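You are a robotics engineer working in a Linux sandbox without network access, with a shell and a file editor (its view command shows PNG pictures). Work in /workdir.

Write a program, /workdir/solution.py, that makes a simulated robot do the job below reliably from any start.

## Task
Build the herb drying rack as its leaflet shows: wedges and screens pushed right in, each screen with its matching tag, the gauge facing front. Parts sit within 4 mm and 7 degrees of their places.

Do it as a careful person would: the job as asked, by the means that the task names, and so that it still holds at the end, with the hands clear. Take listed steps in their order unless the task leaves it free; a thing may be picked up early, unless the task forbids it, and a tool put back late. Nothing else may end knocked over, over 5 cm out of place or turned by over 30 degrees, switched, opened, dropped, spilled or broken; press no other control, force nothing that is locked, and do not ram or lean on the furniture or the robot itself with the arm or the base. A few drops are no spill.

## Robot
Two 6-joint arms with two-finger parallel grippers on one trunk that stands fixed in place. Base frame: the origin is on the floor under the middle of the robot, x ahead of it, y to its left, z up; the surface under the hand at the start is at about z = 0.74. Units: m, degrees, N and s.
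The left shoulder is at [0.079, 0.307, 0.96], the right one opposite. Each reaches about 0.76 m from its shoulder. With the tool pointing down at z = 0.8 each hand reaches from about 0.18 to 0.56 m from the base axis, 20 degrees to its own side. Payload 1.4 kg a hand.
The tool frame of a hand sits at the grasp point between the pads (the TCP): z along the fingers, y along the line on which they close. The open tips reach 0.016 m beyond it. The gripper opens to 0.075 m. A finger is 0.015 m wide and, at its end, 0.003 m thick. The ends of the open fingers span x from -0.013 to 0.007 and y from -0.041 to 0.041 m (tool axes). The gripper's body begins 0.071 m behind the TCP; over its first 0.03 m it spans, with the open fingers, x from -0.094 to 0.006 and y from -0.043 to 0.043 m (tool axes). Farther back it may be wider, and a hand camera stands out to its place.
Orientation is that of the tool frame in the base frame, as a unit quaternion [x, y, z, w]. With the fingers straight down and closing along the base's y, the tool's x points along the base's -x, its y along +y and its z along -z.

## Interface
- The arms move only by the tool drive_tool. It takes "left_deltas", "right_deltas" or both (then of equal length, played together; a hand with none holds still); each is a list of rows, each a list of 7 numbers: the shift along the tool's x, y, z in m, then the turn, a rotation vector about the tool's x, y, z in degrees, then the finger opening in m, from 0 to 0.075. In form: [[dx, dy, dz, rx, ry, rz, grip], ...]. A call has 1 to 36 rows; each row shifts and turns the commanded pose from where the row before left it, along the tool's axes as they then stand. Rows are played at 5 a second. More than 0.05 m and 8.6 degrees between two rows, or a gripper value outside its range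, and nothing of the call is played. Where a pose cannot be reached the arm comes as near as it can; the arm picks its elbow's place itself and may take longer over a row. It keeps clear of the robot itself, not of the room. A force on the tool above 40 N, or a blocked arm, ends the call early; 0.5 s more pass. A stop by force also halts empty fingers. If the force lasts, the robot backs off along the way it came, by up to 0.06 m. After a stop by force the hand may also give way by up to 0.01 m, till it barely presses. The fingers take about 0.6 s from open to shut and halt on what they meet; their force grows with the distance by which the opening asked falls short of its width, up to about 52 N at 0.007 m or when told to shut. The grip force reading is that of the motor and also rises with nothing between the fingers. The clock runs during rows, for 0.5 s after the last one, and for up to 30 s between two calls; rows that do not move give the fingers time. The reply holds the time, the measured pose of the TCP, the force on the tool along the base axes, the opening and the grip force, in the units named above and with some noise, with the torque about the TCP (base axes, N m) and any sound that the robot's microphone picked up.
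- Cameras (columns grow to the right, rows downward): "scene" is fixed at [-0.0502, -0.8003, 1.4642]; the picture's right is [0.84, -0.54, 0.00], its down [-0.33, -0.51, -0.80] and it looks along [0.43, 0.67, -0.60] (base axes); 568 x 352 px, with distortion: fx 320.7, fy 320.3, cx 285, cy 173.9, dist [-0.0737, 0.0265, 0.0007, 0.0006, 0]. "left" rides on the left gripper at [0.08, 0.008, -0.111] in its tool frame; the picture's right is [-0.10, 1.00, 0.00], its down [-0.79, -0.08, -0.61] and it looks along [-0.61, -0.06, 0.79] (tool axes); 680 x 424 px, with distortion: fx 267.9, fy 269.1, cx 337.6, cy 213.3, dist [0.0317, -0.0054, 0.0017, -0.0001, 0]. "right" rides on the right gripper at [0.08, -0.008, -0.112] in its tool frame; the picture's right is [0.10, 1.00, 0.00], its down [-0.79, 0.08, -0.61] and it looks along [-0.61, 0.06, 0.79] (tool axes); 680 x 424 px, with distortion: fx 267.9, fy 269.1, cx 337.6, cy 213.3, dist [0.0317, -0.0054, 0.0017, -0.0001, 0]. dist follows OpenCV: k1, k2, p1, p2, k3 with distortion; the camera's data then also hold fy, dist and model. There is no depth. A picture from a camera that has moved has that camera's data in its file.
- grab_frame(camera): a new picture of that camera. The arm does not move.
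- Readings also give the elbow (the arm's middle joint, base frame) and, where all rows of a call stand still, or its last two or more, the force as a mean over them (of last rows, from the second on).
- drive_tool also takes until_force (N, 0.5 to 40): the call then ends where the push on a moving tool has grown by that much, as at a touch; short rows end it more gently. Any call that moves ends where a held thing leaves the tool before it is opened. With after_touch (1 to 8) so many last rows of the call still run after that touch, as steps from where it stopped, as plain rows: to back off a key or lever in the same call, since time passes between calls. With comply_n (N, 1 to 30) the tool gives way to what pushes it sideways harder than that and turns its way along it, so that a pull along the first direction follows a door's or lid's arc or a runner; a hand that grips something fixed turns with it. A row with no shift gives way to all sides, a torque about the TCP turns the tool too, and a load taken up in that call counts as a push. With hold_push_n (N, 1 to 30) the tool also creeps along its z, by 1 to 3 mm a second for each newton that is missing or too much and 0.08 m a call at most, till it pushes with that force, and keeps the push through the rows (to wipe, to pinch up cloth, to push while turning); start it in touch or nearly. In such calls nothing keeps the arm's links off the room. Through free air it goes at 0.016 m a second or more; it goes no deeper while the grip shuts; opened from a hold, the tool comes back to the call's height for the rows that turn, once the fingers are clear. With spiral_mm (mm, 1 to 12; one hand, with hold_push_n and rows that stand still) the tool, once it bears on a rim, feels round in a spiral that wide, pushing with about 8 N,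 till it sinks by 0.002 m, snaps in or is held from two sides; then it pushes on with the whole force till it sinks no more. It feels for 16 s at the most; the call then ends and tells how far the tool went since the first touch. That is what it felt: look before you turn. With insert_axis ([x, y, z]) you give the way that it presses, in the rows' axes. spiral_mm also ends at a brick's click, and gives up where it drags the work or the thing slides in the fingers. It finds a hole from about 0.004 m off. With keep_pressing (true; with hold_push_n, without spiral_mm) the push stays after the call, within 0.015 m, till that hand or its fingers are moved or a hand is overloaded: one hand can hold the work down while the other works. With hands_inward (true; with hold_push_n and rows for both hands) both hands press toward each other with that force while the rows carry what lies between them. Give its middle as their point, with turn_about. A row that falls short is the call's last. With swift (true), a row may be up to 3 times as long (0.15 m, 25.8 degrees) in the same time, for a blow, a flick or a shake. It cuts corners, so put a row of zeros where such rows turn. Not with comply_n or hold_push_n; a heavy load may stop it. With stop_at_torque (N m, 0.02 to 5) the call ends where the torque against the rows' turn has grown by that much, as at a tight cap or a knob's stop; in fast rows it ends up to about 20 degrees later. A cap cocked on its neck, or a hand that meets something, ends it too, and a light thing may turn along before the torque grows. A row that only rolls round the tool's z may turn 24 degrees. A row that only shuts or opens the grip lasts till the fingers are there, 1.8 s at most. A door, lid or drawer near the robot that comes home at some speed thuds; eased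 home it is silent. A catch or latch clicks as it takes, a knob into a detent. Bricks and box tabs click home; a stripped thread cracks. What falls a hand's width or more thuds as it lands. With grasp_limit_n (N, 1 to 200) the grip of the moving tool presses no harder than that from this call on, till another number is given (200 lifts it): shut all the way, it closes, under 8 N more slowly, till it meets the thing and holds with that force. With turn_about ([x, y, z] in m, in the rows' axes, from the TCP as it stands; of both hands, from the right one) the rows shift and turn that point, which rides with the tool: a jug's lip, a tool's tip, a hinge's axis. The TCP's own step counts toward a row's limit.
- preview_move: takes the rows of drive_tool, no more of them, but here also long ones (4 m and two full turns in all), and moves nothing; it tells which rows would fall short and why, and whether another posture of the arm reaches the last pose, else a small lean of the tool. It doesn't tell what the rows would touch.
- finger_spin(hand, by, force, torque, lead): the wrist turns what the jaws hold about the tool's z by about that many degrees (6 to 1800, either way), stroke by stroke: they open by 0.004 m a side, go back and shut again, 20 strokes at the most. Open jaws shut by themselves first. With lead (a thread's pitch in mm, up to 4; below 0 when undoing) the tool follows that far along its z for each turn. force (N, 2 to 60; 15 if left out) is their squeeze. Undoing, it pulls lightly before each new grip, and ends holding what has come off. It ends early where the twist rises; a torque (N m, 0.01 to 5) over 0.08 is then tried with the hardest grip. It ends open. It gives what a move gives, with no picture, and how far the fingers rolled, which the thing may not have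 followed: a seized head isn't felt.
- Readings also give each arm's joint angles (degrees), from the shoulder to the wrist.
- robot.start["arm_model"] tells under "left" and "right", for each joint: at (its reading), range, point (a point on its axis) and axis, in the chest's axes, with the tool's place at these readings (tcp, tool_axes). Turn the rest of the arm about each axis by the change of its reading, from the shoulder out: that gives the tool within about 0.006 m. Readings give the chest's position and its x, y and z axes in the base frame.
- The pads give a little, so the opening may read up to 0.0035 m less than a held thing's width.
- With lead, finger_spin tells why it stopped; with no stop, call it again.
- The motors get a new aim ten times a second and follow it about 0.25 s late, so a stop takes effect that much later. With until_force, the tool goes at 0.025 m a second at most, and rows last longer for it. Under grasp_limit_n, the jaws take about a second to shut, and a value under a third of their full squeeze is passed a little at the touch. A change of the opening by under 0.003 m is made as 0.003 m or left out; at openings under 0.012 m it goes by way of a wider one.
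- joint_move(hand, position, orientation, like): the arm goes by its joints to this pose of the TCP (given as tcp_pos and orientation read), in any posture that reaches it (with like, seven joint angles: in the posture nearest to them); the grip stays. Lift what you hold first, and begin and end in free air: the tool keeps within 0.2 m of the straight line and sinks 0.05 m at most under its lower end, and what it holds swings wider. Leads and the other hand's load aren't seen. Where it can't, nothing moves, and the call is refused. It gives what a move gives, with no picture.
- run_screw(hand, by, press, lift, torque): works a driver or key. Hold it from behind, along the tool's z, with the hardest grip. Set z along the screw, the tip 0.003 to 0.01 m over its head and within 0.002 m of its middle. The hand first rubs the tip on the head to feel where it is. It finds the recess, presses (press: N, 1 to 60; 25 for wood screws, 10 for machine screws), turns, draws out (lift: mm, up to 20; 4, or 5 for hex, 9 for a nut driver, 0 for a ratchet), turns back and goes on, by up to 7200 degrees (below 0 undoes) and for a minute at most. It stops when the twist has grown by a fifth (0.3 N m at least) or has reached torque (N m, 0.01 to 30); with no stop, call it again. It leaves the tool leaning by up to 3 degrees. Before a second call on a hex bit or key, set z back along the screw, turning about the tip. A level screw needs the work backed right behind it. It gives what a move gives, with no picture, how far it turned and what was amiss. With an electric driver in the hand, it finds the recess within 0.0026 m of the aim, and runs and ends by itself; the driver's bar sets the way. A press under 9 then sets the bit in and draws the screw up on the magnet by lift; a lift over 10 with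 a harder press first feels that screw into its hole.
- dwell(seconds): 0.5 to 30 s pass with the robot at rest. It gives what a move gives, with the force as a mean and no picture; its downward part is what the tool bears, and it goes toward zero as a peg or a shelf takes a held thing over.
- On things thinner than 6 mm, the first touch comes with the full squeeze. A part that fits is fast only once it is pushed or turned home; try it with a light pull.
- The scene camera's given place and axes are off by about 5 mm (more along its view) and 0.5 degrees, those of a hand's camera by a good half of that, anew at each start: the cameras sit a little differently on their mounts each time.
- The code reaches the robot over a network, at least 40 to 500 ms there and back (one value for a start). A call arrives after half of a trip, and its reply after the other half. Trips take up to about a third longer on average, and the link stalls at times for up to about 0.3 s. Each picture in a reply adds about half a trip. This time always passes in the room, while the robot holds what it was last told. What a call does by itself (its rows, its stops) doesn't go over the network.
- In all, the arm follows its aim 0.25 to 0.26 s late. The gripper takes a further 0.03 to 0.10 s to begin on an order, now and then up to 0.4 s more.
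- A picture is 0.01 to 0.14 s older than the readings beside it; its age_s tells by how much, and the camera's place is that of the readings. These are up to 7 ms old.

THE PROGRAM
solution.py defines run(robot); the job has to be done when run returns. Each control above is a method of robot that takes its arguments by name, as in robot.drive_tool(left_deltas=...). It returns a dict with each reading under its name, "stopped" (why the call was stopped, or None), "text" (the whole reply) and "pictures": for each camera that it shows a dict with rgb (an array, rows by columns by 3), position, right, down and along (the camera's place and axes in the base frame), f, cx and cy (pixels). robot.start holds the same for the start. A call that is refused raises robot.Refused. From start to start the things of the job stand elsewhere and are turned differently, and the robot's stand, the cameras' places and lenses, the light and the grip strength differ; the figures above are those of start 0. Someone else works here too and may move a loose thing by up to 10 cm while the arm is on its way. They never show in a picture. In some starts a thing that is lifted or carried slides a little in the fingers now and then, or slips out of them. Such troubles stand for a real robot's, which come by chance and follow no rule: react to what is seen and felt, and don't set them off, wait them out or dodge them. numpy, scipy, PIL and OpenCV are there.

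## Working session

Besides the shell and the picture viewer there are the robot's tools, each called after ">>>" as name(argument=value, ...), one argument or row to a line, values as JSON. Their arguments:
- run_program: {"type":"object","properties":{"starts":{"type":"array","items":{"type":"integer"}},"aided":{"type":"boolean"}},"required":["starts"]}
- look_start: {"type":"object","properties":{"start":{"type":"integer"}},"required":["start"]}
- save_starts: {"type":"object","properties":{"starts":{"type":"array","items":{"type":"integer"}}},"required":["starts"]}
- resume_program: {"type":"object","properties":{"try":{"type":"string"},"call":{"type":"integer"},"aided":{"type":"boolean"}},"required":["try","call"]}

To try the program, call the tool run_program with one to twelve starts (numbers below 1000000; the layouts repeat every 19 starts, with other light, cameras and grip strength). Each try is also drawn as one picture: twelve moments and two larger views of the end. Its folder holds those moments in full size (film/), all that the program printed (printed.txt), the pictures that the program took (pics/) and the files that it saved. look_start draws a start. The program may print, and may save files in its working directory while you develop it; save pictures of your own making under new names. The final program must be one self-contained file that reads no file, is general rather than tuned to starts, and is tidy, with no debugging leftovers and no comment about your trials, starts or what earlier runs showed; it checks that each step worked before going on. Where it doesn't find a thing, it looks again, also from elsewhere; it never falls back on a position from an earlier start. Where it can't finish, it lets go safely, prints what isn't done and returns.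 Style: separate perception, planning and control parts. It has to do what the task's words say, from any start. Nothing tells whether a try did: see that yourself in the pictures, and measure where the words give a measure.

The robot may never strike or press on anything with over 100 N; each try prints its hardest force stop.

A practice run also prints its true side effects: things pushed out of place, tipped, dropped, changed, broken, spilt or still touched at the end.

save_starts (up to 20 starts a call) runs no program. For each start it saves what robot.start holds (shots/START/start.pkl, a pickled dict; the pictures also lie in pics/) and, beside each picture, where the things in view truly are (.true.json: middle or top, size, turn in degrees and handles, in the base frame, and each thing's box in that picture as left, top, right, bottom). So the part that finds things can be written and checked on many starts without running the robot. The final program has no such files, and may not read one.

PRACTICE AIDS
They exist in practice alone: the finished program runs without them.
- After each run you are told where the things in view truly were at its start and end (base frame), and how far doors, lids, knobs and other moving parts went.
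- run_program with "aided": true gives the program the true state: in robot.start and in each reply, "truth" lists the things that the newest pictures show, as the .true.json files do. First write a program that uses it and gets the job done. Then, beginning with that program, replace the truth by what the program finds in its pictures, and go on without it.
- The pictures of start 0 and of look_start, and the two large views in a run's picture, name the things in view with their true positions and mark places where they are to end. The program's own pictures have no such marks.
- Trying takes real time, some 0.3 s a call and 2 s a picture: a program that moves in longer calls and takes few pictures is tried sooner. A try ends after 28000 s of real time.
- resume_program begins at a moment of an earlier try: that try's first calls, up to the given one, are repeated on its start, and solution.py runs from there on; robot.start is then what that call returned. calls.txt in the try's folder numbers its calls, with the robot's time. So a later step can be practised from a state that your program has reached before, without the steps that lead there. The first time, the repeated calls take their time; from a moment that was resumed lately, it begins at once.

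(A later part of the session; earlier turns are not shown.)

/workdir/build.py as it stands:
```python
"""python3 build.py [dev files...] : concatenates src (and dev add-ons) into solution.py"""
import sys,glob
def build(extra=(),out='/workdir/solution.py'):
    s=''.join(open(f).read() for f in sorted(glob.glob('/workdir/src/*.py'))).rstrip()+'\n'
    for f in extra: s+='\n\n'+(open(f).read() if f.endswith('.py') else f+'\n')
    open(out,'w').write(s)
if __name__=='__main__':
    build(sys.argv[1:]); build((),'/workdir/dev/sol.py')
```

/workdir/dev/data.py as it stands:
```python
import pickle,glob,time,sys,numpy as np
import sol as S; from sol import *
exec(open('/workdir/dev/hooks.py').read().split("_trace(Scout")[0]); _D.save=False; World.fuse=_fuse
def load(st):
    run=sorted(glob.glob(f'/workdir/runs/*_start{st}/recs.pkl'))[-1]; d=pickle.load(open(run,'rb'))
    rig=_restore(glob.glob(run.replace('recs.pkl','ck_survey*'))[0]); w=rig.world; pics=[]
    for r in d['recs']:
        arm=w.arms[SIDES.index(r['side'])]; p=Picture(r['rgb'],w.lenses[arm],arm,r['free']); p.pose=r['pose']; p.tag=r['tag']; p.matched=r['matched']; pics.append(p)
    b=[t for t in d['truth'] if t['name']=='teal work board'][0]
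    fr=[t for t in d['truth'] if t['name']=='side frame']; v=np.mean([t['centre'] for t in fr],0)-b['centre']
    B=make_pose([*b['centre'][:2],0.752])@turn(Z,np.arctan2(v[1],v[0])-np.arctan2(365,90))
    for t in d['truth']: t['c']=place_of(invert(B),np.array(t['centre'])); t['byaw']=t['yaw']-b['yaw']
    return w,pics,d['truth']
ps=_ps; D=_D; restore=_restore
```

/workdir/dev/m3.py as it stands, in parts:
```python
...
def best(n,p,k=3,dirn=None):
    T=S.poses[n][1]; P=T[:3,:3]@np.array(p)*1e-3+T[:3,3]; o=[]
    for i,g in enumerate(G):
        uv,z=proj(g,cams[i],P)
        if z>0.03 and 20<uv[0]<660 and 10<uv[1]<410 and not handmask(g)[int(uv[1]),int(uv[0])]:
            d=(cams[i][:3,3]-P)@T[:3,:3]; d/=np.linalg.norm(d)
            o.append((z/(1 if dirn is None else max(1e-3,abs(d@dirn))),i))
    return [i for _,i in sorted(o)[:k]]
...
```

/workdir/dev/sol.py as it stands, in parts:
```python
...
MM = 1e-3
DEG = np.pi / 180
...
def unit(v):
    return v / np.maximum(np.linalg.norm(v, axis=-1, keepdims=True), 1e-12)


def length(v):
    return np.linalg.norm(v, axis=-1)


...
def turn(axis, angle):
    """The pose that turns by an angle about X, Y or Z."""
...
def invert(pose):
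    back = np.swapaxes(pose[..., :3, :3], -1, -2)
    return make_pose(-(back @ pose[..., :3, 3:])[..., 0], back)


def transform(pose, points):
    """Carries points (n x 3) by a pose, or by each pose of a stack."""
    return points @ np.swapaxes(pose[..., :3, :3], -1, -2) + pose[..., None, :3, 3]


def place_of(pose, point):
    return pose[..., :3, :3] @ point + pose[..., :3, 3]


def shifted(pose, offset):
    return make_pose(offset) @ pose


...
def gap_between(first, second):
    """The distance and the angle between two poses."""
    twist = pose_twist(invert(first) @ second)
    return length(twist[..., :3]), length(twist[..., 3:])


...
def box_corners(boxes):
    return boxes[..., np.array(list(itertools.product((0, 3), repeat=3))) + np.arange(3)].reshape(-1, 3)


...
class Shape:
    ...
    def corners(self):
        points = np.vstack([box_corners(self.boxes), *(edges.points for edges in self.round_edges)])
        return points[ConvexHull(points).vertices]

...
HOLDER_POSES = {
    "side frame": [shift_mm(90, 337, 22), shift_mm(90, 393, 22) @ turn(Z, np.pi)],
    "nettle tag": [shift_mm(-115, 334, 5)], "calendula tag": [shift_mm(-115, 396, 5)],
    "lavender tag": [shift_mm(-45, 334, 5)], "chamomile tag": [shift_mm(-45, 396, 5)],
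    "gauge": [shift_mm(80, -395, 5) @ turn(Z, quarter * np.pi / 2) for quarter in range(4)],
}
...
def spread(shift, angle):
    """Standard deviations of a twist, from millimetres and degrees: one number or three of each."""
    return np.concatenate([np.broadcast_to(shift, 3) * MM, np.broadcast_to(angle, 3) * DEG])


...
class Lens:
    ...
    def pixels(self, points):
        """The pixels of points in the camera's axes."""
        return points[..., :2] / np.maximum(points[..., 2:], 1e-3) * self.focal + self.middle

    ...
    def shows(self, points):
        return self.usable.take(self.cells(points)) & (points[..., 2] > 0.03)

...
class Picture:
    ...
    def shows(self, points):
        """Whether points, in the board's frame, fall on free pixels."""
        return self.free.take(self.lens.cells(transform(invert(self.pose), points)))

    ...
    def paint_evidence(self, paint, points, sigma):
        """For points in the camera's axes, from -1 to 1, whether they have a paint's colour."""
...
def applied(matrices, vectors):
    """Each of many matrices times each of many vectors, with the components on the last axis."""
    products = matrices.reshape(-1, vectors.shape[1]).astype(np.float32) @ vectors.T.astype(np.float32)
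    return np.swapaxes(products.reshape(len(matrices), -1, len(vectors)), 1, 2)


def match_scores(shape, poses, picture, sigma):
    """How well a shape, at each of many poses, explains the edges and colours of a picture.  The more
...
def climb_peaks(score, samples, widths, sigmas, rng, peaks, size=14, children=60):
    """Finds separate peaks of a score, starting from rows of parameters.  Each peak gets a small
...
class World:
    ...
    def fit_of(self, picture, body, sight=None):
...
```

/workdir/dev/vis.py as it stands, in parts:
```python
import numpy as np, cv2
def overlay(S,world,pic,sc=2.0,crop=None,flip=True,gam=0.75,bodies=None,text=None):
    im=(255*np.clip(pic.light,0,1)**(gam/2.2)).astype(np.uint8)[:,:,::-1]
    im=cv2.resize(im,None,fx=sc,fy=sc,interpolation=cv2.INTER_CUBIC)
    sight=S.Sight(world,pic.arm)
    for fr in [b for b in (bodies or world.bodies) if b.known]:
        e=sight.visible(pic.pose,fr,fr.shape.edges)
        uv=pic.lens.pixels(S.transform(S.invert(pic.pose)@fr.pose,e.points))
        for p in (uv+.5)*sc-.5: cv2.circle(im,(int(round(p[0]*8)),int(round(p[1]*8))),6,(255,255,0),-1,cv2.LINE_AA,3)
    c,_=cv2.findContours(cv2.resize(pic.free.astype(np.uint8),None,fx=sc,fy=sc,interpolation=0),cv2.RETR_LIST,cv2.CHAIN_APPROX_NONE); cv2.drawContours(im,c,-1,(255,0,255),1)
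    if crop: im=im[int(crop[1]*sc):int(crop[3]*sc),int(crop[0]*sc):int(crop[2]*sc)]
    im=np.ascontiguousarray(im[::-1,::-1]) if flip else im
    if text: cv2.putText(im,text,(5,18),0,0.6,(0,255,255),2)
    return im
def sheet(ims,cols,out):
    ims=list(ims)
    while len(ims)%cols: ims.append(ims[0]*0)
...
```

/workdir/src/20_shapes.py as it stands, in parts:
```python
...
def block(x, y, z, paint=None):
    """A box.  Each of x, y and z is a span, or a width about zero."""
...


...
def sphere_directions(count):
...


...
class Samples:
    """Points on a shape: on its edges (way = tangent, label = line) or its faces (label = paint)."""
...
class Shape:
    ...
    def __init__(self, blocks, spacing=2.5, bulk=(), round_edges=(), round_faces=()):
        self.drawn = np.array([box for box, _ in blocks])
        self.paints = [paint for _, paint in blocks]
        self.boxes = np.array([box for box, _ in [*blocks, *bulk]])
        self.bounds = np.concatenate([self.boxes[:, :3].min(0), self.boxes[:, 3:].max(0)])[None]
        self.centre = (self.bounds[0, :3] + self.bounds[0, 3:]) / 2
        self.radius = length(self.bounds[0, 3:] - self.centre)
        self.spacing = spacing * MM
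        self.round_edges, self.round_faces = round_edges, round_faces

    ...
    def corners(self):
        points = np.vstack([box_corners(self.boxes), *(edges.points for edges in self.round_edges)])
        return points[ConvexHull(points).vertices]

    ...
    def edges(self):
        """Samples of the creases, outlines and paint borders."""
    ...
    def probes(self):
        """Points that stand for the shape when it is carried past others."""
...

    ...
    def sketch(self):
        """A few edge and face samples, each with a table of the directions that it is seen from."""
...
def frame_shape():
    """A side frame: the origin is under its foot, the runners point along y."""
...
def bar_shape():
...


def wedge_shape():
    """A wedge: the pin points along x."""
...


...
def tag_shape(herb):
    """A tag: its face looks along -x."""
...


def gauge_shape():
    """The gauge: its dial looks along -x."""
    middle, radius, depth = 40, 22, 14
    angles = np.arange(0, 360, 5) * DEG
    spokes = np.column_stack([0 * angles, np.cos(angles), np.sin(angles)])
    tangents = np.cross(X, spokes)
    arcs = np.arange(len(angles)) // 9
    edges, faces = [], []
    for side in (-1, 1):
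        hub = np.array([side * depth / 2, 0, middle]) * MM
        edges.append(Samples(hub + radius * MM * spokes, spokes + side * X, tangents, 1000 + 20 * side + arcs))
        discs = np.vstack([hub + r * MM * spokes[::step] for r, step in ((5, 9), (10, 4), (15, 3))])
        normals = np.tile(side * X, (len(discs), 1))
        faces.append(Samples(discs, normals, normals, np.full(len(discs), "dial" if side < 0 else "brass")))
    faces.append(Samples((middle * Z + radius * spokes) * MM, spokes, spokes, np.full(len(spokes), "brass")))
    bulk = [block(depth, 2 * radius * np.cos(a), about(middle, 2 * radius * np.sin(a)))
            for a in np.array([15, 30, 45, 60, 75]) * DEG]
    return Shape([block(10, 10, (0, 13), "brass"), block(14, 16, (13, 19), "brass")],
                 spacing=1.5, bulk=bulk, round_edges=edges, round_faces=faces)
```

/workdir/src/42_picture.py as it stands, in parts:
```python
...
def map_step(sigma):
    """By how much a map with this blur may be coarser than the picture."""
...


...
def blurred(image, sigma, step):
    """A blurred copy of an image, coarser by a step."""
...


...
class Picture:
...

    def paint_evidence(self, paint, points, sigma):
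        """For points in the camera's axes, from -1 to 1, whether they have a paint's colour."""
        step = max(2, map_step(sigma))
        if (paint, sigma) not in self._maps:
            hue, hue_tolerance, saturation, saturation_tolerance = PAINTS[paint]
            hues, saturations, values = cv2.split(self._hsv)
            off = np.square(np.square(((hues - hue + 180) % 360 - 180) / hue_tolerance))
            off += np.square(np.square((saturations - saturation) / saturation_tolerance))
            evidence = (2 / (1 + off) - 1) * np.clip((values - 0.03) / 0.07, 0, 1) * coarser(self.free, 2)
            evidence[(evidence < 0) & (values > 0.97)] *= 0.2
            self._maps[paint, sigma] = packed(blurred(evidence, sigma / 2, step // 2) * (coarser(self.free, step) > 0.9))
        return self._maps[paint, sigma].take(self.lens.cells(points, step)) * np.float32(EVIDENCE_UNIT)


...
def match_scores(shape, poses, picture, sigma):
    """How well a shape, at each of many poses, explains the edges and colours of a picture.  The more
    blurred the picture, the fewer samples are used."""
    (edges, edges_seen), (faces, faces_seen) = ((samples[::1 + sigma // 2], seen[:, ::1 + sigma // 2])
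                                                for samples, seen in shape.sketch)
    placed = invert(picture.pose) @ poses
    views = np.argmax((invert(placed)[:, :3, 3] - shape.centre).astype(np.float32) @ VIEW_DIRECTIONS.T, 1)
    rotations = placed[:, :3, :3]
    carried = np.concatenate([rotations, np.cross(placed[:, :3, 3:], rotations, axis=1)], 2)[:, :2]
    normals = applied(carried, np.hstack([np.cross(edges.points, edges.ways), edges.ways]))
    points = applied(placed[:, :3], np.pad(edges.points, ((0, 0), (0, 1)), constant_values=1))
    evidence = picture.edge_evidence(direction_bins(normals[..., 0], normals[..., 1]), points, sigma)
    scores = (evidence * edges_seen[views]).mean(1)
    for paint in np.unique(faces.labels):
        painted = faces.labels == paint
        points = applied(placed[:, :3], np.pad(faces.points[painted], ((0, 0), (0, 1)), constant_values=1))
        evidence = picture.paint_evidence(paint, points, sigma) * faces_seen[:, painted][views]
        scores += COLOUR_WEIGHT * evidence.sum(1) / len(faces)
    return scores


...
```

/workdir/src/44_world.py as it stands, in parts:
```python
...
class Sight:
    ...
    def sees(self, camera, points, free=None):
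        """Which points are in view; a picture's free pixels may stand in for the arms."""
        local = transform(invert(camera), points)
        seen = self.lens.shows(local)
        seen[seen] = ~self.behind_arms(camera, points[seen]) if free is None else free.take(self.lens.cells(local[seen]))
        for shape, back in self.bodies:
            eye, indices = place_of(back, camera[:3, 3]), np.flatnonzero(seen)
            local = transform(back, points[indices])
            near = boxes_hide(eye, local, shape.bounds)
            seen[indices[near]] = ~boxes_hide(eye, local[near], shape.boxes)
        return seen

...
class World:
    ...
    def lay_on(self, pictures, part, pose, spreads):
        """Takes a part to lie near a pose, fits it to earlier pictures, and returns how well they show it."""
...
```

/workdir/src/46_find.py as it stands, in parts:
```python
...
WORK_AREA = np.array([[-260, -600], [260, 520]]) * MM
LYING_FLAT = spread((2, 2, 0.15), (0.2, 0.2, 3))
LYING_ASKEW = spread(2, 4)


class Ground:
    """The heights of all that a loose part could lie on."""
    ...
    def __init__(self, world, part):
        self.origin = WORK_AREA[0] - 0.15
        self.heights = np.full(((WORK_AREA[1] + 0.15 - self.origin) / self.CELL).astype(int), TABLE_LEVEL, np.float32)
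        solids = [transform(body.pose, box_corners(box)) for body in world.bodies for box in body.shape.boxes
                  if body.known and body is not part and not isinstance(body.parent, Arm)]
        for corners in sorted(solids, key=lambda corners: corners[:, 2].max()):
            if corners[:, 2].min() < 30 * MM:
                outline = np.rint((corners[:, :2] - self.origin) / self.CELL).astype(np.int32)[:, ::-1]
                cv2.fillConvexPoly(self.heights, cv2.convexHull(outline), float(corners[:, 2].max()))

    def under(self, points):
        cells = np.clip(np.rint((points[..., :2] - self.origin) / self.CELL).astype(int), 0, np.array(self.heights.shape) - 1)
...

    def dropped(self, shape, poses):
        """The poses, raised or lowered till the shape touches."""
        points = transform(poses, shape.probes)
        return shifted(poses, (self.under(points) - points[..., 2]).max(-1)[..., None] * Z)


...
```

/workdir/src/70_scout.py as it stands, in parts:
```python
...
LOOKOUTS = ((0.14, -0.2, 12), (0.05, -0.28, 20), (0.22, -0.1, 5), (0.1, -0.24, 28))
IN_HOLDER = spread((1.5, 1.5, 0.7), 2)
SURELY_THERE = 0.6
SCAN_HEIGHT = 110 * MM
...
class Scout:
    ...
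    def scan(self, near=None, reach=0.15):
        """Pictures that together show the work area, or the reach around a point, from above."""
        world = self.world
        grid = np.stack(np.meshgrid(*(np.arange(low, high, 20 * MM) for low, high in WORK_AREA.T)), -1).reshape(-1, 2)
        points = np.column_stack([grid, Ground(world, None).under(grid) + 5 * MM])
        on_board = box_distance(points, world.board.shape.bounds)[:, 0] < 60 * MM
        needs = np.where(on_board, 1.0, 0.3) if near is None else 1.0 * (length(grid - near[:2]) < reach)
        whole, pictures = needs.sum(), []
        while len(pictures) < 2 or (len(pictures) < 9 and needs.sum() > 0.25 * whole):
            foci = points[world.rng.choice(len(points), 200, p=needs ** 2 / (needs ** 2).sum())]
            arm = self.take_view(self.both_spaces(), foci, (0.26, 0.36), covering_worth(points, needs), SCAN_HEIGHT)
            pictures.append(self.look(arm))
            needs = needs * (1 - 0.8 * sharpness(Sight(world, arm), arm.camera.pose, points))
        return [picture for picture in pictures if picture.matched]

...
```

View /workdir/v/a.png

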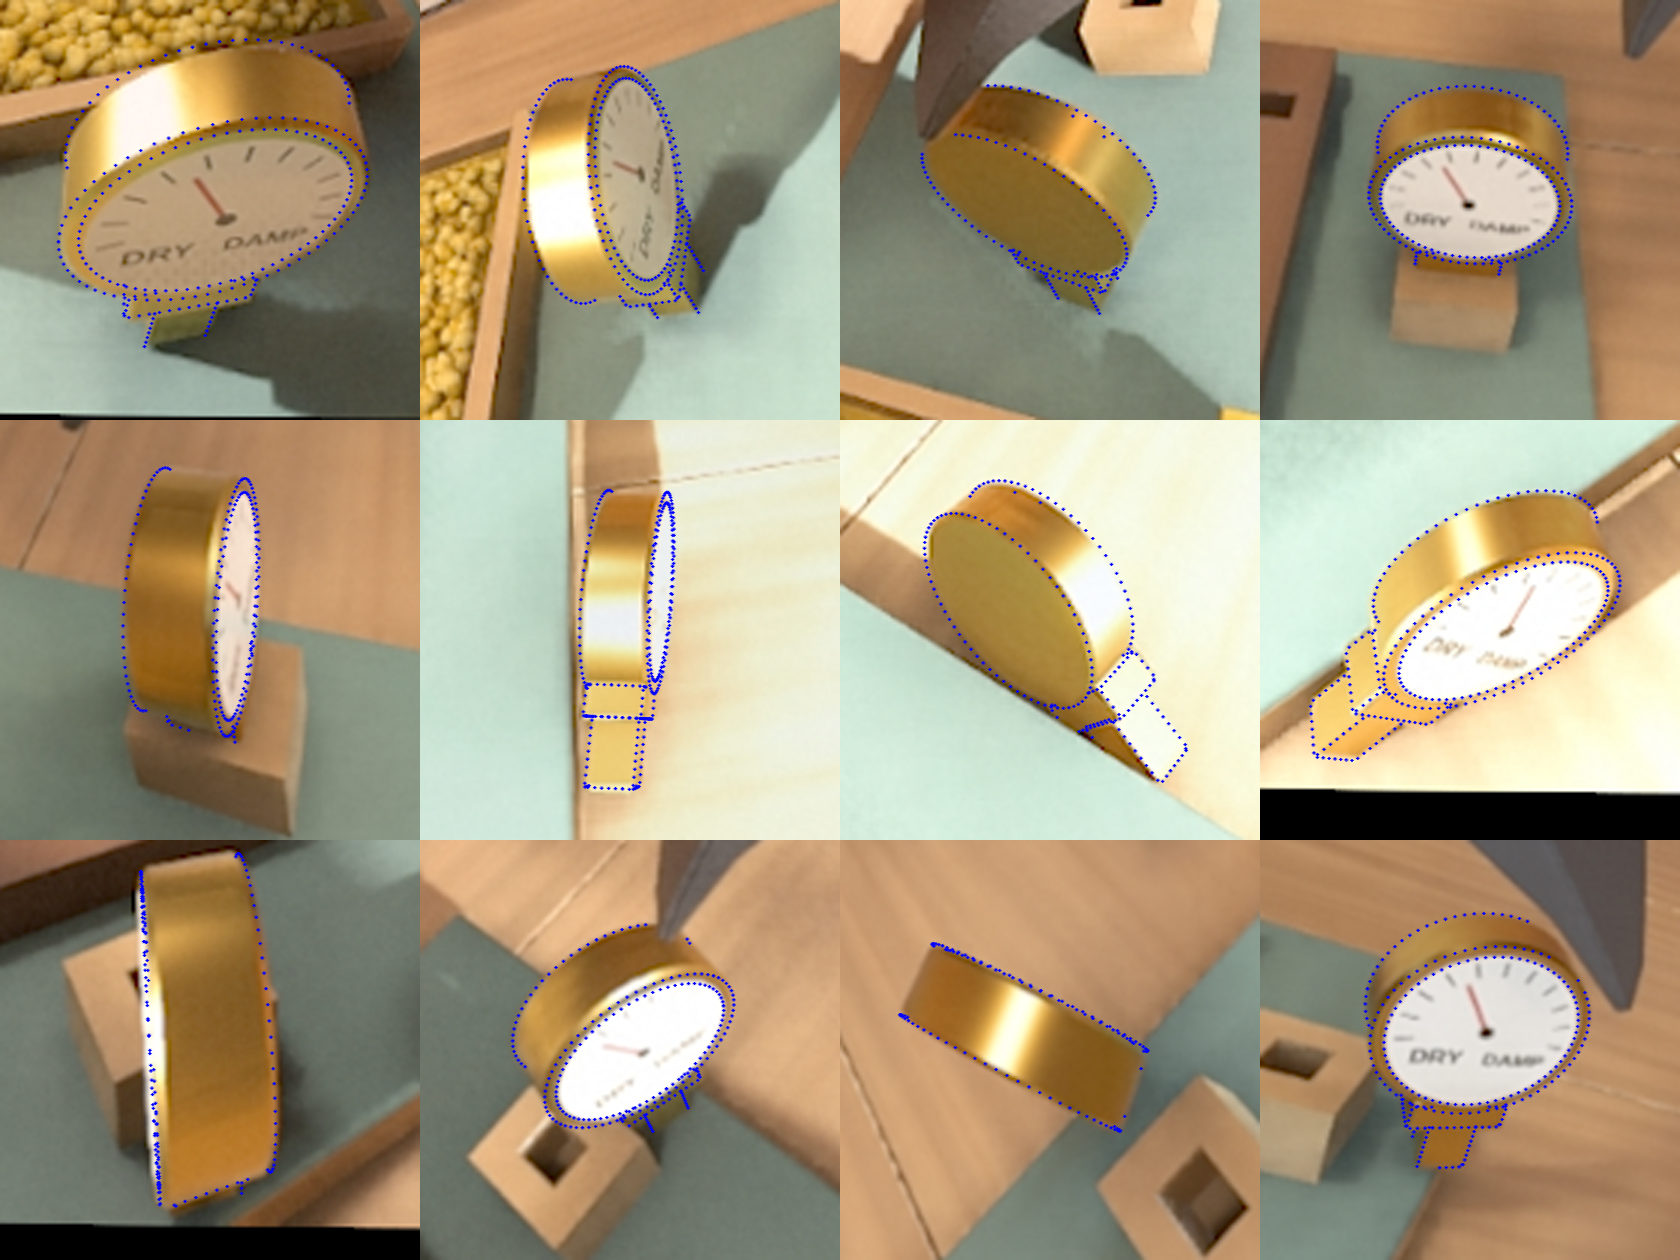

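```bash
cd /workdir && python3 - <<'EOF'
s=open('src/20_shapes.py').read()
old=s[s.index("    edges, faces = [], []\n    for side in (-1, 1):"):s.index("        discs = np.vstack")]
new='''    edges = [Samples((middle * Z + x * X + r * spokes) * MM, out * spokes + np.sign(x) * X, tangents, 1000 * number + arcs)
             for number, (x, r, out) in enumerate(((-6.8, 21.8, 1), (6.8, 21.8, 1), (-7.4, 19.4, 0)), 1)]
    faces = []
    for side in (-1, 1):
        hub = np.array([side * depth / 2, 0, middle]) * MM
'''
s=s.replace(old,new).replace('block(14, 16, (13, 19), "brass")','block(12, 20, (13, 20.5), "brass")')
s=s.replace("bulk = [block(depth, 2 * radius * np.cos(a)","bulk = [block(depth, 2 * radius * np.cos(a)")
open('src/20_shapes.py','w').write(s)
s=open('src/44_world.py').read()
s=s.replace('''        for shape, back in self.bodies:
            eye, indices''','''        points = points + 1.5 * MM * unit(camera[:3, 3] - points)
        for shape, back in self.bodies:
            eye, indices''')
open('src/44_world.py','w').write(s)

s=open('src/46_find.py').read()
old=s[s.index("    def dropped(self"):]
new='''    def dropped(self, points, poses):
        """The poses, raised or lowered till one of some points on them touches."""
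        points = applied(poses[:, :3], np.pad(points, ((0, 0), (0, 1)), constant_values=1))
        return shifted(poses, (self.under(points) - points[..., 2]).max(-1)[..., None] * Z)


def area_grid(spacing):
    return np.stack(np.meshgrid(*(np.arange(low, high, spacing) for low, high in WORK_AREA.T)), -1).reshape(-1, 2)


def colour_map(shape, pictures, places, ground):
    """How much some pictures show a shape's paints over places on the ground."""
    levels = [place_of(pose, shape.mass_centre)[2] for pose, _ in shape.rests]
    results = []
    for level in (min(levels), min(max(levels), 30 * MM)):
        points = np.column_stack([places, ground.under(places) + level])
        totals, counts = np.zeros(len(places)), np.ones(len(places))
        for picture in pictures:
            local = transform(invert(picture.pose), points)
            totals += np.max([picture.paint_evidence(paint, local, 2) for paint in np.unique(shape.sketch[1][0].labels)], 0)
            counts += picture.shows(points)
        results.append(totals / counts)
    return np.max(results, 0)


def view_scores(shape, poses, pictures, sigma):
    """How well a shape at many poses explains the pictures that show each pose best."""
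    centres = place_of(poses, shape.centre)
    weights = np.array([p.shows(centres) * np.minimum(0.25 / length(centres - p.pose[:3, 3]), 1) ** 2 for p in pictures])
    weights[weights < np.sort(weights, 0)[-min(len(pictures), PICTURES_PER_POSE)]] = 0
    scores = np.zeros(len(poses))
    for picture, weight in zip(pictures, weights):
        if weight.any():
            scores[weight > 0] += weight[weight > 0] * match_scores(shape, poses[weight > 0], picture, sigma)
    return scores / (weights.sum(0) + 0.35)


def lying_places(world, part, pictures, near=None, reach=0.15):
    """Poses in which a part might lie, best first, each with its score and the spread to give it.
    The search covers the whole work area, or the reach around a point."""
    shape, ground, rng = part.shape, Ground(world, part), world.rng
    ways = [(pose, steady) for pose, steady in shape.rests if pose[2, 2] > 0.99 or not part.kind.level]
    rests, supports = np.array([pose for pose, _ in ways]), shape.probes[:90]
    likelihoods = np.array([steady + 8 * DEG + 60 * DEG * (pose[2, 2] > 0.99) for pose, steady in ways])
    large, places = shape.radius > 0.05, area_grid(5 * MM)
    if near is not None:
        places = places[np.argsort(length(places - near[:2]))[:int(np.pi * (reach / (5 * MM)) ** 2)]]
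    odds = np.exp((4 if large else 6) * colour_map(shape, pictures, places, ground))
    odds *= np.where(ground.under(places) > 1 * MM, 0.1, 1)
    count = min(16000, 2000 + 8 * len(places))
    samples = np.column_stack([places[rng.choice(len(places), count, p=odds / odds.sum())] + rng.normal(0, 3 * MM, (count, 2)),
                               rng.normal(0, (4 if large else 14) * DEG, (count, 2)) * (rng.random((count, 1)) < 0.25),
                               rng.uniform(-np.pi, np.pi, count),
                               rng.choice(len(rests), count, p=likelihoods / likelihoods.sum())])

    def poses_of(rows, lean=1):
        upright = turn(Z, rows[:, 4]) @ rests[np.rint(rows[:, 5]).astype(int)]
        leaning = turn(X, lean * rows[:, 2]) @ turn(Y, lean * rows[:, 3]) @ upright
        return ground.dropped(supports, shifted(leaning, np.pad(rows[:, :2], ((0, 0), (0, 1)))))

    def score(rows, sigma):
        poses = poses_of(rows)
        raised = place_of(poses, shape.mass_centre)[:, 2] - rests[np.rint(rows[:, 5]).astype(int), 2] @ [*shape.mass_centre, 1]
        return view_scores(shape, poses, pictures, sigma) - 0.15 * (raised > 4 * MM) - 0.1 * length(rows[:, 2:4])

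    widths = np.array([15 * MM, 15 * MM, 2 * DEG, 2 * DEG, 12 * DEG, 1e-6] if large else
                      [7 * MM, 7 * MM, 6 * DEG, 6 * DEG, 25 * DEG, 1e-6])
    sigmas = [8, 8, 8, 4, 4, 4, 2, 2, 2, 2] if large else [4, 4, 2, 2, 2, 2, 1, 1, 1, 1]
    rows, scores = climb_peaks(score, samples, widths, sigmas, rng, 10 + count // 1000)
    result = []
    for pose, flat, value in zip(poses_of(rows), poses_of(rows, 0), scores):
        under = ground.under(transform(flat, shape.mass_centre + 8 * MM * sphere_directions(12)))
        level = np.ptp(under) < 1 * MM and gap_between(pose, flat)[1] < 8 * DEG and gap_between(pose, flat)[0] < 6 * MM
        result.append((flat, value, LYING_FLAT) if level else (pose, value, LYING_ASKEW))
    for pose in HOLDER_POSES.get(part.name, ()):
        if near is None or length(pose[:2, 3] - near[:2]) < reach:
            result.append((pose, view_scores(shape, pose[None], pictures, 2)[0] + 0.1, IN_HOLDER))
    return sorted(result, key=lambda place: -place[1])


'''
s=s.replace(old,new).replace("LYING_ASKEW = spread(2, 4)\n","LYING_ASKEW = spread(2, 4)\nIN_HOLDER = spread((1, 1, 0.5), (1, 1, 1.5))\nPICTURES_PER_POSE = 4\n")
open('src/46_find.py','w').write(s)
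s=open('src/70_scout.py').read()
s=s.replace("IN_HOLDER = spread((1.5, 1.5, 0.7), 2)\n","")
s=s.replace("grid = np.stack(np.meshgrid(*(np.arange(low, high, 20 * MM) for low, high in WORK_AREA.T)), -1).reshape(-1, 2)","grid = area_grid(20 * MM)")
open('src/70_scout.py','w').write(s)
EOF
python3 build.py; cd dev; export OMP_NUM_THREADS=1 OPENBLAS_NUM_THREADS=1; cat > t9.py <<'EOF'
from data import *
import resource
for st in map(int,sys.argv[1:]):
    w,pics,T=load(st); scan=[p for p in pics if p.tag=='scan']; print('== start',st,len(scan))
    for part in sorted(w.parts, key=lambda part: -np.prod(np.ptp(part.shape.corners, axis=0))):
        if part.known: continue
        t0=time.time(); L=lying_places(w,part,scan); t1=time.time()-t0
        ts=[t for t in T if part.name in t['name']]
        def err(pose):
            c=place_of(pose,part.shape.centre); t=min(ts,key=lambda t:length(c-t['c']))
            up=np.degrees(np.arccos(np.clip(abs(pose[2,2]) if 'bar' in part.name else pose[2,2],-1,1))); yaw=np.degrees(np.arctan2(pose[1,0],pose[0,0]))-t['byaw']-(90 if part.name=='wedge' else 0)
            return t,length(c-t['c'])/MM,up-t['tilt'],((yaw+90)%180-90 if 'bar' in part.name else (yaw+180)%360-180)
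        o=' '.join('%.2f:%d/%d/%d'%(v,*err(p)[1:]) for p,v,_ in L[:3])
        pose,_,sp=L[0]; t=err(pose)[0]; close=[p for p in pics if p.tag!='scan' and p.tag['centre']==t['centre']][:2]
        t0=time.time(); L=lying_places(w,part,close+scan,place_of(pose,part.shape.centre),0.035); t2=time.time()-t0
        f=w.lay_on(close or scan,part,L[0][0],L[0][2])
        print('%-9s %.1f+%.1fs'%(part.name[:9],t1,t2),o,'| %.2f:%d/%d/%d'%(L[0][1],*err(part.pose)[1:]),'askew' if L[0][2] is LYING_ASKEW else '','fit %.2f/%.2f'%(f.edges,f.colour))
print(resource.getrusage(0).ru_maxrss//1000,'MB')
EOF
python3 t9.py 4 5 7 > ../v/o1 & python3 t9.py 8 9 11 > ../v/o2; wait; cat ../v/o1 ../v/o2
```

```text
== start 4 9
nettle sc 2.5+0.3s 0.53:0/0/0 0.52:0/0/0 0.52:0/0/0 | 0.53:0/0/0  fit 0.91/0.58
calendula 1.2+0.2s 0.55:0/0/0 0.48:0/0/-1 0.43:0/0/-3 | 0.52:0/0/0  fit 0.80/0.63
lavender  1.0+0.2s 0.49:1/0/0 0.49:1/0/0 0.48:1/0/0 | 0.49:0/0/0  fit 0.90/0.66
chamomile 1.0+0.2s 0.51:1/0/0 0.50:0/0/0 0.50:1/0/0 | 0.50:0/0/0  fit 0.76/0.73
top bar   0.6+0.2s 0.70:1/0/0 0.66:1/0/0 0.63:1/0/0 | 0.69:1/0/0  fit 1.13/0.62
gauge     1.0+0.6s 0.14:79/143/76 0.14:80/144/113 0.14:95/89/143 | 0.18:53/142/-167  fit -0.07/0.87
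wedge     0.8+0.6s 0.46:0/0/0 0.45:1/0/0 0.41:4/-11/-2 | 0.56:2/0/-1  fit 0.59/0.76
wedge     0.6+0.6s 0.49:1/0/1 0.38:1/0/3 0.36:19/2/1 | 0.55:1/1/0 askew fit 1.04/0.32
== start 5 9
nettle sc 2.1+0.2s 0.49:0/0/0 0.48:0/0/-1 0.48:1/0/-1 | 0.49:0/0/0  fit 0.91/0.63
calendula 1.1+0.2s 0.53:0/0/0 0.53:1/0/0 0.52:1/0/0 | 0.53:0/0/0  fit 0.62/0.72
lavender  0.9+0.2s 0.66:0/0/0 0.65:0/0/0 0.64:1/0/0 | 0.66:0/0/0  fit 0.83/0.68
chamomile 1.0+0.2s 0.52:0/0/0 0.52:0/0/0 0.52:0/0/0 | 0.53:0/0/0  fit 0.68/0.79
top bar   0.7+0.2s 0.57:3/0/0 0.54:3/0/0 0.43:837/89/1 | 0.68:0/0/0  fit 1.13/0.57
gauge     1.0+0.6s 0.65:0/0/0 0.39:0/0/-180 0.18:174/89/-126 | 0.75:1/1/-1  fit 0.98/0.68
wedge     1.0+0.8s 0.57:0/3/3 0.55:1/5/0 0.52:0/2/-1 | 0.76:0/1/0 askew fit 0.97/0.54
wedge     0.8+0.7s 0.47:0/0/0 0.47:0/0/-2 0.45:1/0/-1 | 0.75:1/0/1  fit 0.95/0.48
== start 7 9
nettle sc 2.6+0.3s 0.50:0/0/0 0.49:1/0/0 0.49:0/0/-1 | 0.50:0/0/0  fit 0.95/0.58
calendula 1.4+0.3s 0.46:0/0/0 0.45:0/0/0 0.44:1/0/0 | 0.45:0/0/0  fit 0.77/0.57
lavender  1.0+0.3s 0.62:0/0/0 0.62:0/0/0 0.62:1/0/0 | 0.62:0/0/0  fit 0.90/0.61
chamomile 1.1+0.2s 0.46:0/0/0 0.45:1/0/0 0.41:1/0/1 | 0.47:0/0/0  fit 0.69/0.59
top bar   0.8+0.2s 0.58:1/0/0 0.57:746/89/0 0.52:0/0/0 | 0.62:0/0/0  fit 1.16/0.43
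gauge     1.2+0.6s 0.22:7/26/45 0.21:20/64/-56 0.20:17/26/53 | 0.25:16/94/-1  fit 0.46/0.27
wedge     0.7+0.5s 0.86:0/0/0 0.84:0/0/1 0.83:0/0/1 | 0.85:0/0/0  fit 1.04/0.42
wedge     0.6+0.6s 0.34:1/0/5 0.32:1/10/7 0.31:3/9/14 | 0.52:0/0/0  fit 0.82/0.61
425 MB
== start 8 9
nettle sc 2.0+0.2s 0.61:0/0/0 0.59:0/0/0 0.54:1/0/1 | 0.61:0/0/0  fit 0.99/0.73
calendula 1.0+0.2s 0.42:0/0/0 0.41:1/0/0 0.40:1/0/0 | 0.42:0/0/0  fit 0.72/0.75
lavender  0.7+0.2s 0.67:1/0/0 0.53:2/0/0 0.48:2/0/-1 | 0.67:0/0/0  fit 0.87/0.67
chamomile 0.8+0.2s 0.53:0/0/0 0.52:0/0/0 0.52:0/0/0 | 0.52:0/0/0  fit 0.72/0.76
top bar   0.6+0.2s 0.61:0/0/0 0.60:0/0/0 0.58:0/0/0 | 0.60:0/0/0  fit 1.13/0.59
gauge     1.0+0.7s 0.61:1/0/-1 0.61:1/0/-2 0.60:1/0/1 | 0.64:1/0/0  fit 0.98/0.70
wedge     0.8+0.7s 0.58:1/0/0 0.46:2/9/2 0.43:0/0/3 | 0.67:1/0/0  fit 0.94/0.56
wedge     0.5+0.5s 0.42:0/0/2 0.40:0/0/0 0.38:0/0/2 | 0.43:1/0/0  fit 0.39/0.52
== start 9 9
nettle sc 2.5+0.3s 0.52:1/0/0 0.51:1/0/0 0.43:5/0/2 | 0.52:1/0/0  fit 0.95/0.63
calendula 1.0+0.2s 0.46:0/0/0 0.46:0/0/0 0.45:0/0/0 | 0.46:0/0/0  fit 0.80/0.57
lavender  1.0+0.2s 0.60:0/0/0 0.58:0/0/0 0.58:0/0/0 | 0.60:0/0/0  fit 0.91/0.65
chamomile 0.9+0.2s 0.49:1/0/0 0.49:1/0/0 0.49:1/0/0 | 0.49:1/0/0  fit 0.67/0.66
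top bar   0.7+0.2s 0.57:1/0/0 0.36:284/0/87 0.32:291/4/89 | 0.63:1/0/0  fit 1.08/0.55
gauge     1.0+0.6s 0.12:215/145/162 0.12:30/159/-10 0.12:221/151/160 | 0.13:189/90/156  fit -0.16/0.82
wedge     0.7+0.6s 0.62:0/0/2 0.53:3/9/8 0.48:3/16/1 | 0.75:1/0/0  fit 1.03/0.53
wedge     0.6+0.6s 0.42:20/132/-178 0.42:21/133/179 0.41:21/135/177 | 0.40:1/-1/0 askew fit 0.76/0.62
== start 11 10
nettle sc 2.3+0.2s 0.53:0/0/0 0.53:0/0/0 0.48:2/0/0 | 0.53:0/0/0  fit 0.96/0.67
calendula 1.2+0.2s 0.59:0/0/0 0.59:0/0/0 0.58:1/0/0 | 0.60:0/0/0  fit 0.67/0.70
lavender  0.8+0.2s 0.60:0/0/0 0.59:0/0/0 0.59:0/0/0 | 0.57:0/0/0  fit 0.85/0.66
chamomile 1.0+0.3s 0.52:4/0/0 0.51:3/0/0 0.51:0/0/0 | 0.52:0/0/0  fit 0.68/0.79
top bar   0.9+0.2s 0.69:1/0/0 0.69:0/0/0 0.63:1/0/0 | 0.69:0/0/0  fit 1.20/0.60
gauge     1.2+0.5s 0.40:20/0/0 0.17:245/155/178 0.15:246/158/179 | 0.62:0/0/0 askew fit 1.11/0.58
wedge     0.7+0.5s 0.67:0/0/-2 0.66:1/9/-1 0.63:0/0/2 | 0.72:0/0/0  fit 0.83/0.43
wedge     0.6+0.5s 0.45:0/0/0 0.44:8/30/14 0.42:1/0/-3 | 0.62:1/0/0  fit 0.73/0.73
433 MB
```

```bash
cd /workdir && python3 - <<'EOF'
s=open('src/20_shapes.py').read()
s=s.replace("points = np.vstack([box_corners(self.boxes), *(edges.points for edges in self.round_edges)])",
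"boxes = self.drawn if self.round_edges else self.boxes\n        points = np.vstack([box_corners(boxes), *(edges.points for edges in self.round_edges)])")
s=s.replace("(-7.4, 19.4, 0)","(-7.1, 19.4, 0)")
s=s.replace("        self.spacing = spacing * MM\n","        self.small = self.radius < 50 * MM\n        self.spacing = spacing * MM\n")
open('src/20_shapes.py','w').write(s)
s=open('src/42_picture.py').read()
s=s.replace('''    def paint_evidence(self, paint, points, sigma):
        """For points in the camera's axes, from -1 to 1, whether they have a paint's colour."""
        step = max(2, map_step(sigma))
        if (paint, sigma) not in self._maps:''','''    def paint_evidence(self, paint, points, sigma, spot=False):
        """For points in the camera's axes, from -1 to 1, whether they have a paint's colour.  For a
        mere spot of it, wide stretches of that colour count for little."""
        step, key = max(2, map_step(sigma)), (paint, sigma, spot)
        if key not in self._maps:''').replace('''            self._maps[paint, sigma] = packed''','''            if spot:
                evidence -= np.clip(1.5 * blurred(np.maximum(evidence, 0), 16, 1) - 0.4, 0, 1) * (evidence > 0)
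            self._maps[key] = packed''').replace("return self._maps[paint, sigma].take","return self._maps[key].take")
s=s.replace("picture.paint_evidence(paint, points, sigma) *","picture.paint_evidence(paint, points, sigma, shape.small) *")
open('src/42_picture.py','w').write(s)
s=open('src/46_find.py').read()
s=s.replace("picture.paint_evidence(paint, local, 2) for paint in np.unique(shape.sketch[1][0].labels)], 0)","picture.paint_evidence(paint, local, 2, shape.small) for paint in paints], 0)")
s=s.replace("    results = []\n","    results, paints = [], np.unique(shape.sketch[1][0].labels)\n")
s=s.replace("large, places = shape.radius > 0.05,","large, places = not shape.small,")
s=s.replace("count = min(16000, 2000 + 8 * len(places))","count = min(16000 if large else 30000, 3000 + 12 * len(places))")
open('src/46_find.py','w').write(s)
EOF
python3 build.py; cd dev; export OMP_NUM_THREADS=1 OPENBLAS_NUM_THREADS=1; python3 -c "
from data import *
for k in (gauge_shape(),wedge_shape(),tag_shape('nettle'),frame_shape(),bar_shape()): print([(round(np.degrees(np.arccos(p[2,2].clip(-1,1)))),round(s/DEG)) for p,s in k.rests])"
sed -i "s/        print('%-9s/        if part.shape.small: print('%-9s/" t9.py
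python3 t9.py 4 5 7 15 > ../v/o1 & python3 t9.py 8 9 11 16 > ../v/o2; wait; cat ../v/o1 ../v/o2
```

```text
[(90, 68), (64, 5), (0, 7), (64, 5), (90, 71)]
[(90, 35), (90, 24), (0, 17), (180, 13), (90, 24), (143, 24)]
[(90, 79), (90, 6), (45, 7), (0, 6), (180, 11), (45, 7), (90, 6), (90, 79)]
[(90, 6), (91, 78), (90, 76), (90, 6)]
[(90, 18), (90, 5), (0, 72), (180, 72), (90, 5), (90, 18)]
== start 4 9
gauge     1.2+0.5s 0.30:2/11/-1 0.25:293/0/-77 0.23:321/14/101 | 0.45:1/0/-1  fit 0.84/0.04
wedge     1.0+0.5s 0.52:1/0/0 0.50:0/0/1 0.46:1/0/0 | 0.56:0/0/0  fit 0.91/0.30
wedge     0.9+0.6s 0.45:0/0/1 0.44:0/0/-2 0.40:5/-7/-7 | 0.57:2/0/-1  fit 0.61/0.76
== start 5 9
gauge     1.7+0.7s 0.65:0/0/0 0.38:0/0/-180 0.09:0/0/90 | 0.74:1/1/0  fit 1.00/0.72
wedge     1.2+0.6s 0.57:0/2/1 0.56:0/3/3 0.54:1/8/2 | 0.69:0/1/0 askew fit 0.98/0.54
wedge     0.9+0.5s 0.47:0/0/-2 0.46:0/0/-1 0.44:1/0/-1 | 0.75:1/0/1  fit 0.95/0.48
== start 7 9
gauge     1.6+0.2s 0.29:691/1/-116 0.22:7/26/45 0.22:5/26/48 | 0.38:697/-63/64  fit 0.00/0.00
wedge     1.1+0.5s 0.86:0/0/0 0.84:0/0/1 0.81:0/0/1 | 0.86:0/0/0  fit 1.04/0.42
wedge     0.8+0.5s 0.32:0/0/5 0.31:4/9/14 0.30:3/101/17 | 0.50:0/0/0  fit 0.82/0.61
== start 15 9
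gauge     1.7+0.8s 0.63:0/0/0 0.38:852/6/-1 0.36:0/0/-180 | 0.74:0/1/0  fit 0.96/0.67
wedge     0.9+0.6s 0.65:2/0/1 0.64:0/0/1 0.63:1/0/0 | 0.82:0/0/0  fit 1.11/0.45
wedge     0.7+0.2s 0.52:13/-1/0 0.50:1/0/0 0.47:0/0/0 | 0.32:14/-1/6 askew fit 0.26/0.24
427 MB
== start 8 9
gauge     1.7+0.7s 0.63:2/0/0 0.63:1/0/0 0.62:2/0/0 | 0.64:1/0/0  fit 1.01/0.70
wedge     1.1+0.6s 0.60:1/0/0 0.58:2/0/2 0.52:1/0/0 | 0.68:1/0/0  fit 0.93/0.56
wedge     1.0+0.6s 0.43:0/0/1 0.39:1/0/3 0.36:0/6/-2 | 0.42:1/0/0  fit 0.39/0.52
== start 9 9
gauge     1.6+0.6s 0.66:1/0/0 0.65:2/0/-2 0.65:3/0/0 | 0.65:1/0/-1  fit 0.75/0.63
wedge     1.1+0.7s 0.61:0/0/2 0.61:0/0/2 0.37:5/106/-12 | 0.73:1/0/0  fit 1.02/0.53
wedge     1.1+0.6s 0.42:23/134/178 0.40:20/136/176 0.40:3/-14/1 | 0.25:20/45/149 askew fit 0.06/0.28
== start 11 10
gauge     1.8+0.7s 0.59:1/0/0 0.59:1/3/0 0.53:2/6/-1 | 0.62:0/0/0 askew fit 1.14/0.57
wedge     1.3+0.6s 0.69:0/0/-3 0.66:1/0/0 0.66:0/0/0 | 0.72:0/0/0  fit 0.83/0.43
wedge     1.0+0.6s 0.44:1/0/0 0.44:1/0/0 0.43:0/0/-1 | 0.68:1/0/0  fit 0.70/0.72
== start 16 9
gauge     1.8+0.8s 0.64:0/0/0 0.40:0/0/-180 0.24:837/1/89 | 0.58:1/0/0  fit 0.93/0.57
wedge     1.2+0.6s 0.74:0/0/0 0.72:1/0/0 0.68:1/0/0 | 0.77:0/0/0  fit 0.95/0.53
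wedge     0.8+0.6s 0.62:0/0/-3 0.61:0/0/0 0.60:0/0/-2 | 0.79:0/0/0  fit 0.94/0.66
447 MB
```

```bash
cd /workdir && python3 - <<'EOF'
s=open('src/46_find.py').read()
s=s.replace('''float(corners[:, 2].max()))
''','''float(corners[:, 2].max()))
        self.heights = cv2.erode(self.heights, np.ones((3, 3)))
''')
s=s.replace("count = min(16000 if large else 30000, 3000 + 12 * len(places))","count = min(16000, 3000 + 12 * len(places)) if large else min(30000, 16000 + 6 * len(places))")
s=s.replace("rng.normal(0, (4 if large else 14) * DEG, (count, 2)) * (rng.random((count, 1)) < 0.25)","rng.normal(0, (4 if large else 18) * DEG, (count, 2)) * (rng.random((count, 1)) < 0.3)")
s=s.replace("rng, 10 + count // 1000)","rng, 10 + count // 600)")
s=s.replace("- 0.15 * (raised > 4 * MM) - 0.1 * length(rows[:, 2:4])","- 0.12 * (raised > 6 * MM) - 0.08 * length(rows[:, 2:4])")
open('src/46_find.py','w').write(s)
s=open('dev/t9.py').read()
s=s.replace("pose,_,sp=L[0]; t=err(pose)[0];","pose=[p for p,_,_ in L if err(p)[1]<35][0]; t=err(pose)[0];")
s=s.replace("        if part.known: continue\n","        if part.known: continue\n        w.rng=np.random.default_rng(int(time.time()))\n")
open('dev/t9.py','w').write(s)
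EOF
python3 build.py; cd dev; export OMP_NUM_THREADS=1 OPENBLAS_NUM_THREADS=1
python3 t9.py 7 7 7 > ../v/o1 & python3 t9.py 9 9 9 > ../v/o2; wait; cat ../v/o1 ../v/o2
cat > t10.py <<'EOF'
from data import *
import vis
ims=[]
for st,i in ((7,2),(7,7),(8,3),(8,5)):
    w,pics,T=load(st); p=pics[i]; print([ps(f.pose) for f in w.parts[:2]],[w.fit_of(p,f).edges for f in w.parts[:2]])
    c=p.lens.pixels(place_of(invert(p.pose),np.array([.09,.365,.12]))).astype(int); c=np.clip(c,(130,130),(550,294))
    ims.append(vis.overlay(S,w,p,3,(c[0]-130,c[1]-130,c[0]+130,c[1]+130)))
vis.sheet(ims,2,'../v/a.png')
EOF
python3 t10.py
```

```text
== start 7 9
gauge     2.7+1.7s 0.36:24/2/-167 0.24:507/-63/-160 0.23:3/1/-1 | 0.38:1/1/0  fit 0.87/0.01
wedge     1.5+1.1s 0.85:1/0/0 0.84:0/0/1 0.84:0/0/0 | 0.86:0/0/0  fit 1.04/0.42
wedge     1.3+0.8s 0.36:17/0/-88 0.35:0/0/3 0.32:0/0/5 | 0.64:0/177/2 askew fit 0.73/0.19
== start 7 9
gauge     2.4+1.7s 0.25:0/1/-179 0.23:5/26/46 0.23:520/-63/13 | 0.38:1/1/0  fit 0.87/0.01
wedge     2.1+1.2s 0.84:0/0/1 0.82:0/0/0 0.81:0/0/0 | 0.86:0/0/0  fit 1.04/0.41
wedge     1.5+0.9s 0.51:7/1/1 0.36:0/0/3 0.32:1/0/4 | 0.63:0/177/2 askew fit 0.77/0.18
== start 7 9
gauge     1.9+1.2s 0.26:849/-49/102 0.23:3/-6/-175 0.23:6/26/46 | 0.40:1/1/0  fit 0.87/0.01
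wedge     1.6+1.2s 0.86:0/0/0 0.85:0/0/0 0.84:0/0/2 | 0.87:0/0/0  fit 1.04/0.42
wedge     1.5+0.9s 0.62:1/178/0 0.48:8/10/3 0.36:1/0/3 | 0.54:0/177/2 askew fit 0.75/0.20
409 MB
== start 9 9
gauge     2.4+1.5s 0.66:1/0/-2 0.65:3/0/-1 0.56:2/10/1 | 0.65:1/0/-1  fit 0.75/0.63
wedge     1.4+1.1s 0.63:0/0/1 0.61:0/0/0 0.57:1/9/2 | 0.75:1/0/0  fit 1.02/0.53
wedge     1.3+1.2s 0.39:18/-14/-99 0.38:18/-21/-98 0.38:2/-9/0 | 0.54:1/0/0 askew fit 0.80/0.61
== start 9 9
['(88.8 336.8 22.4|1.0 2.1 -1.2)', '(90.7 393.2 22.4|-180.0 0.8 0.0)'] [np.float64(-0.07381081930895786), np.float64(0.8304763328189632)]
['(88.8 336.8 22.4|1.0 2.1 -1.2)', '(90.7 393.2 22.4|-180.0 0.8 0.0)'] [np.float64(0.09375590550701217), np.float64(0.5880901579493117)]
['(90.1 337.0 22.1|0.1 -0.4 -0.1)', '(91.4 394.6 22.6|-178.0 0.3 -9.1)'] [np.float64(0.5206270186582371), np.float64(-0.1718636486272036)]
['(90.1 337.0 22.1|0.1 -0.4 -0.1)', '(91.4 394.6 22.6|-178.0 0.3 -9.1)'] [np.float64(0.33880171197877335), np.float64(-0.08559183352780063)]Traceback (most recent call last):
  File "/workdir/dev/t9.py", line 15, in <module>
    pose=[p for p,_,_ in L if err(p)[1]<35][0]; t=err(pose)[0]; close=[p for p in pics if p.tag!='scan' and p.tag['centre']==t['centre']][:2]
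         ~~~~~~~~~~~~~~~~~~~~~~~~~~~~~~~~~~^^^
IndexError: list index out of range
```

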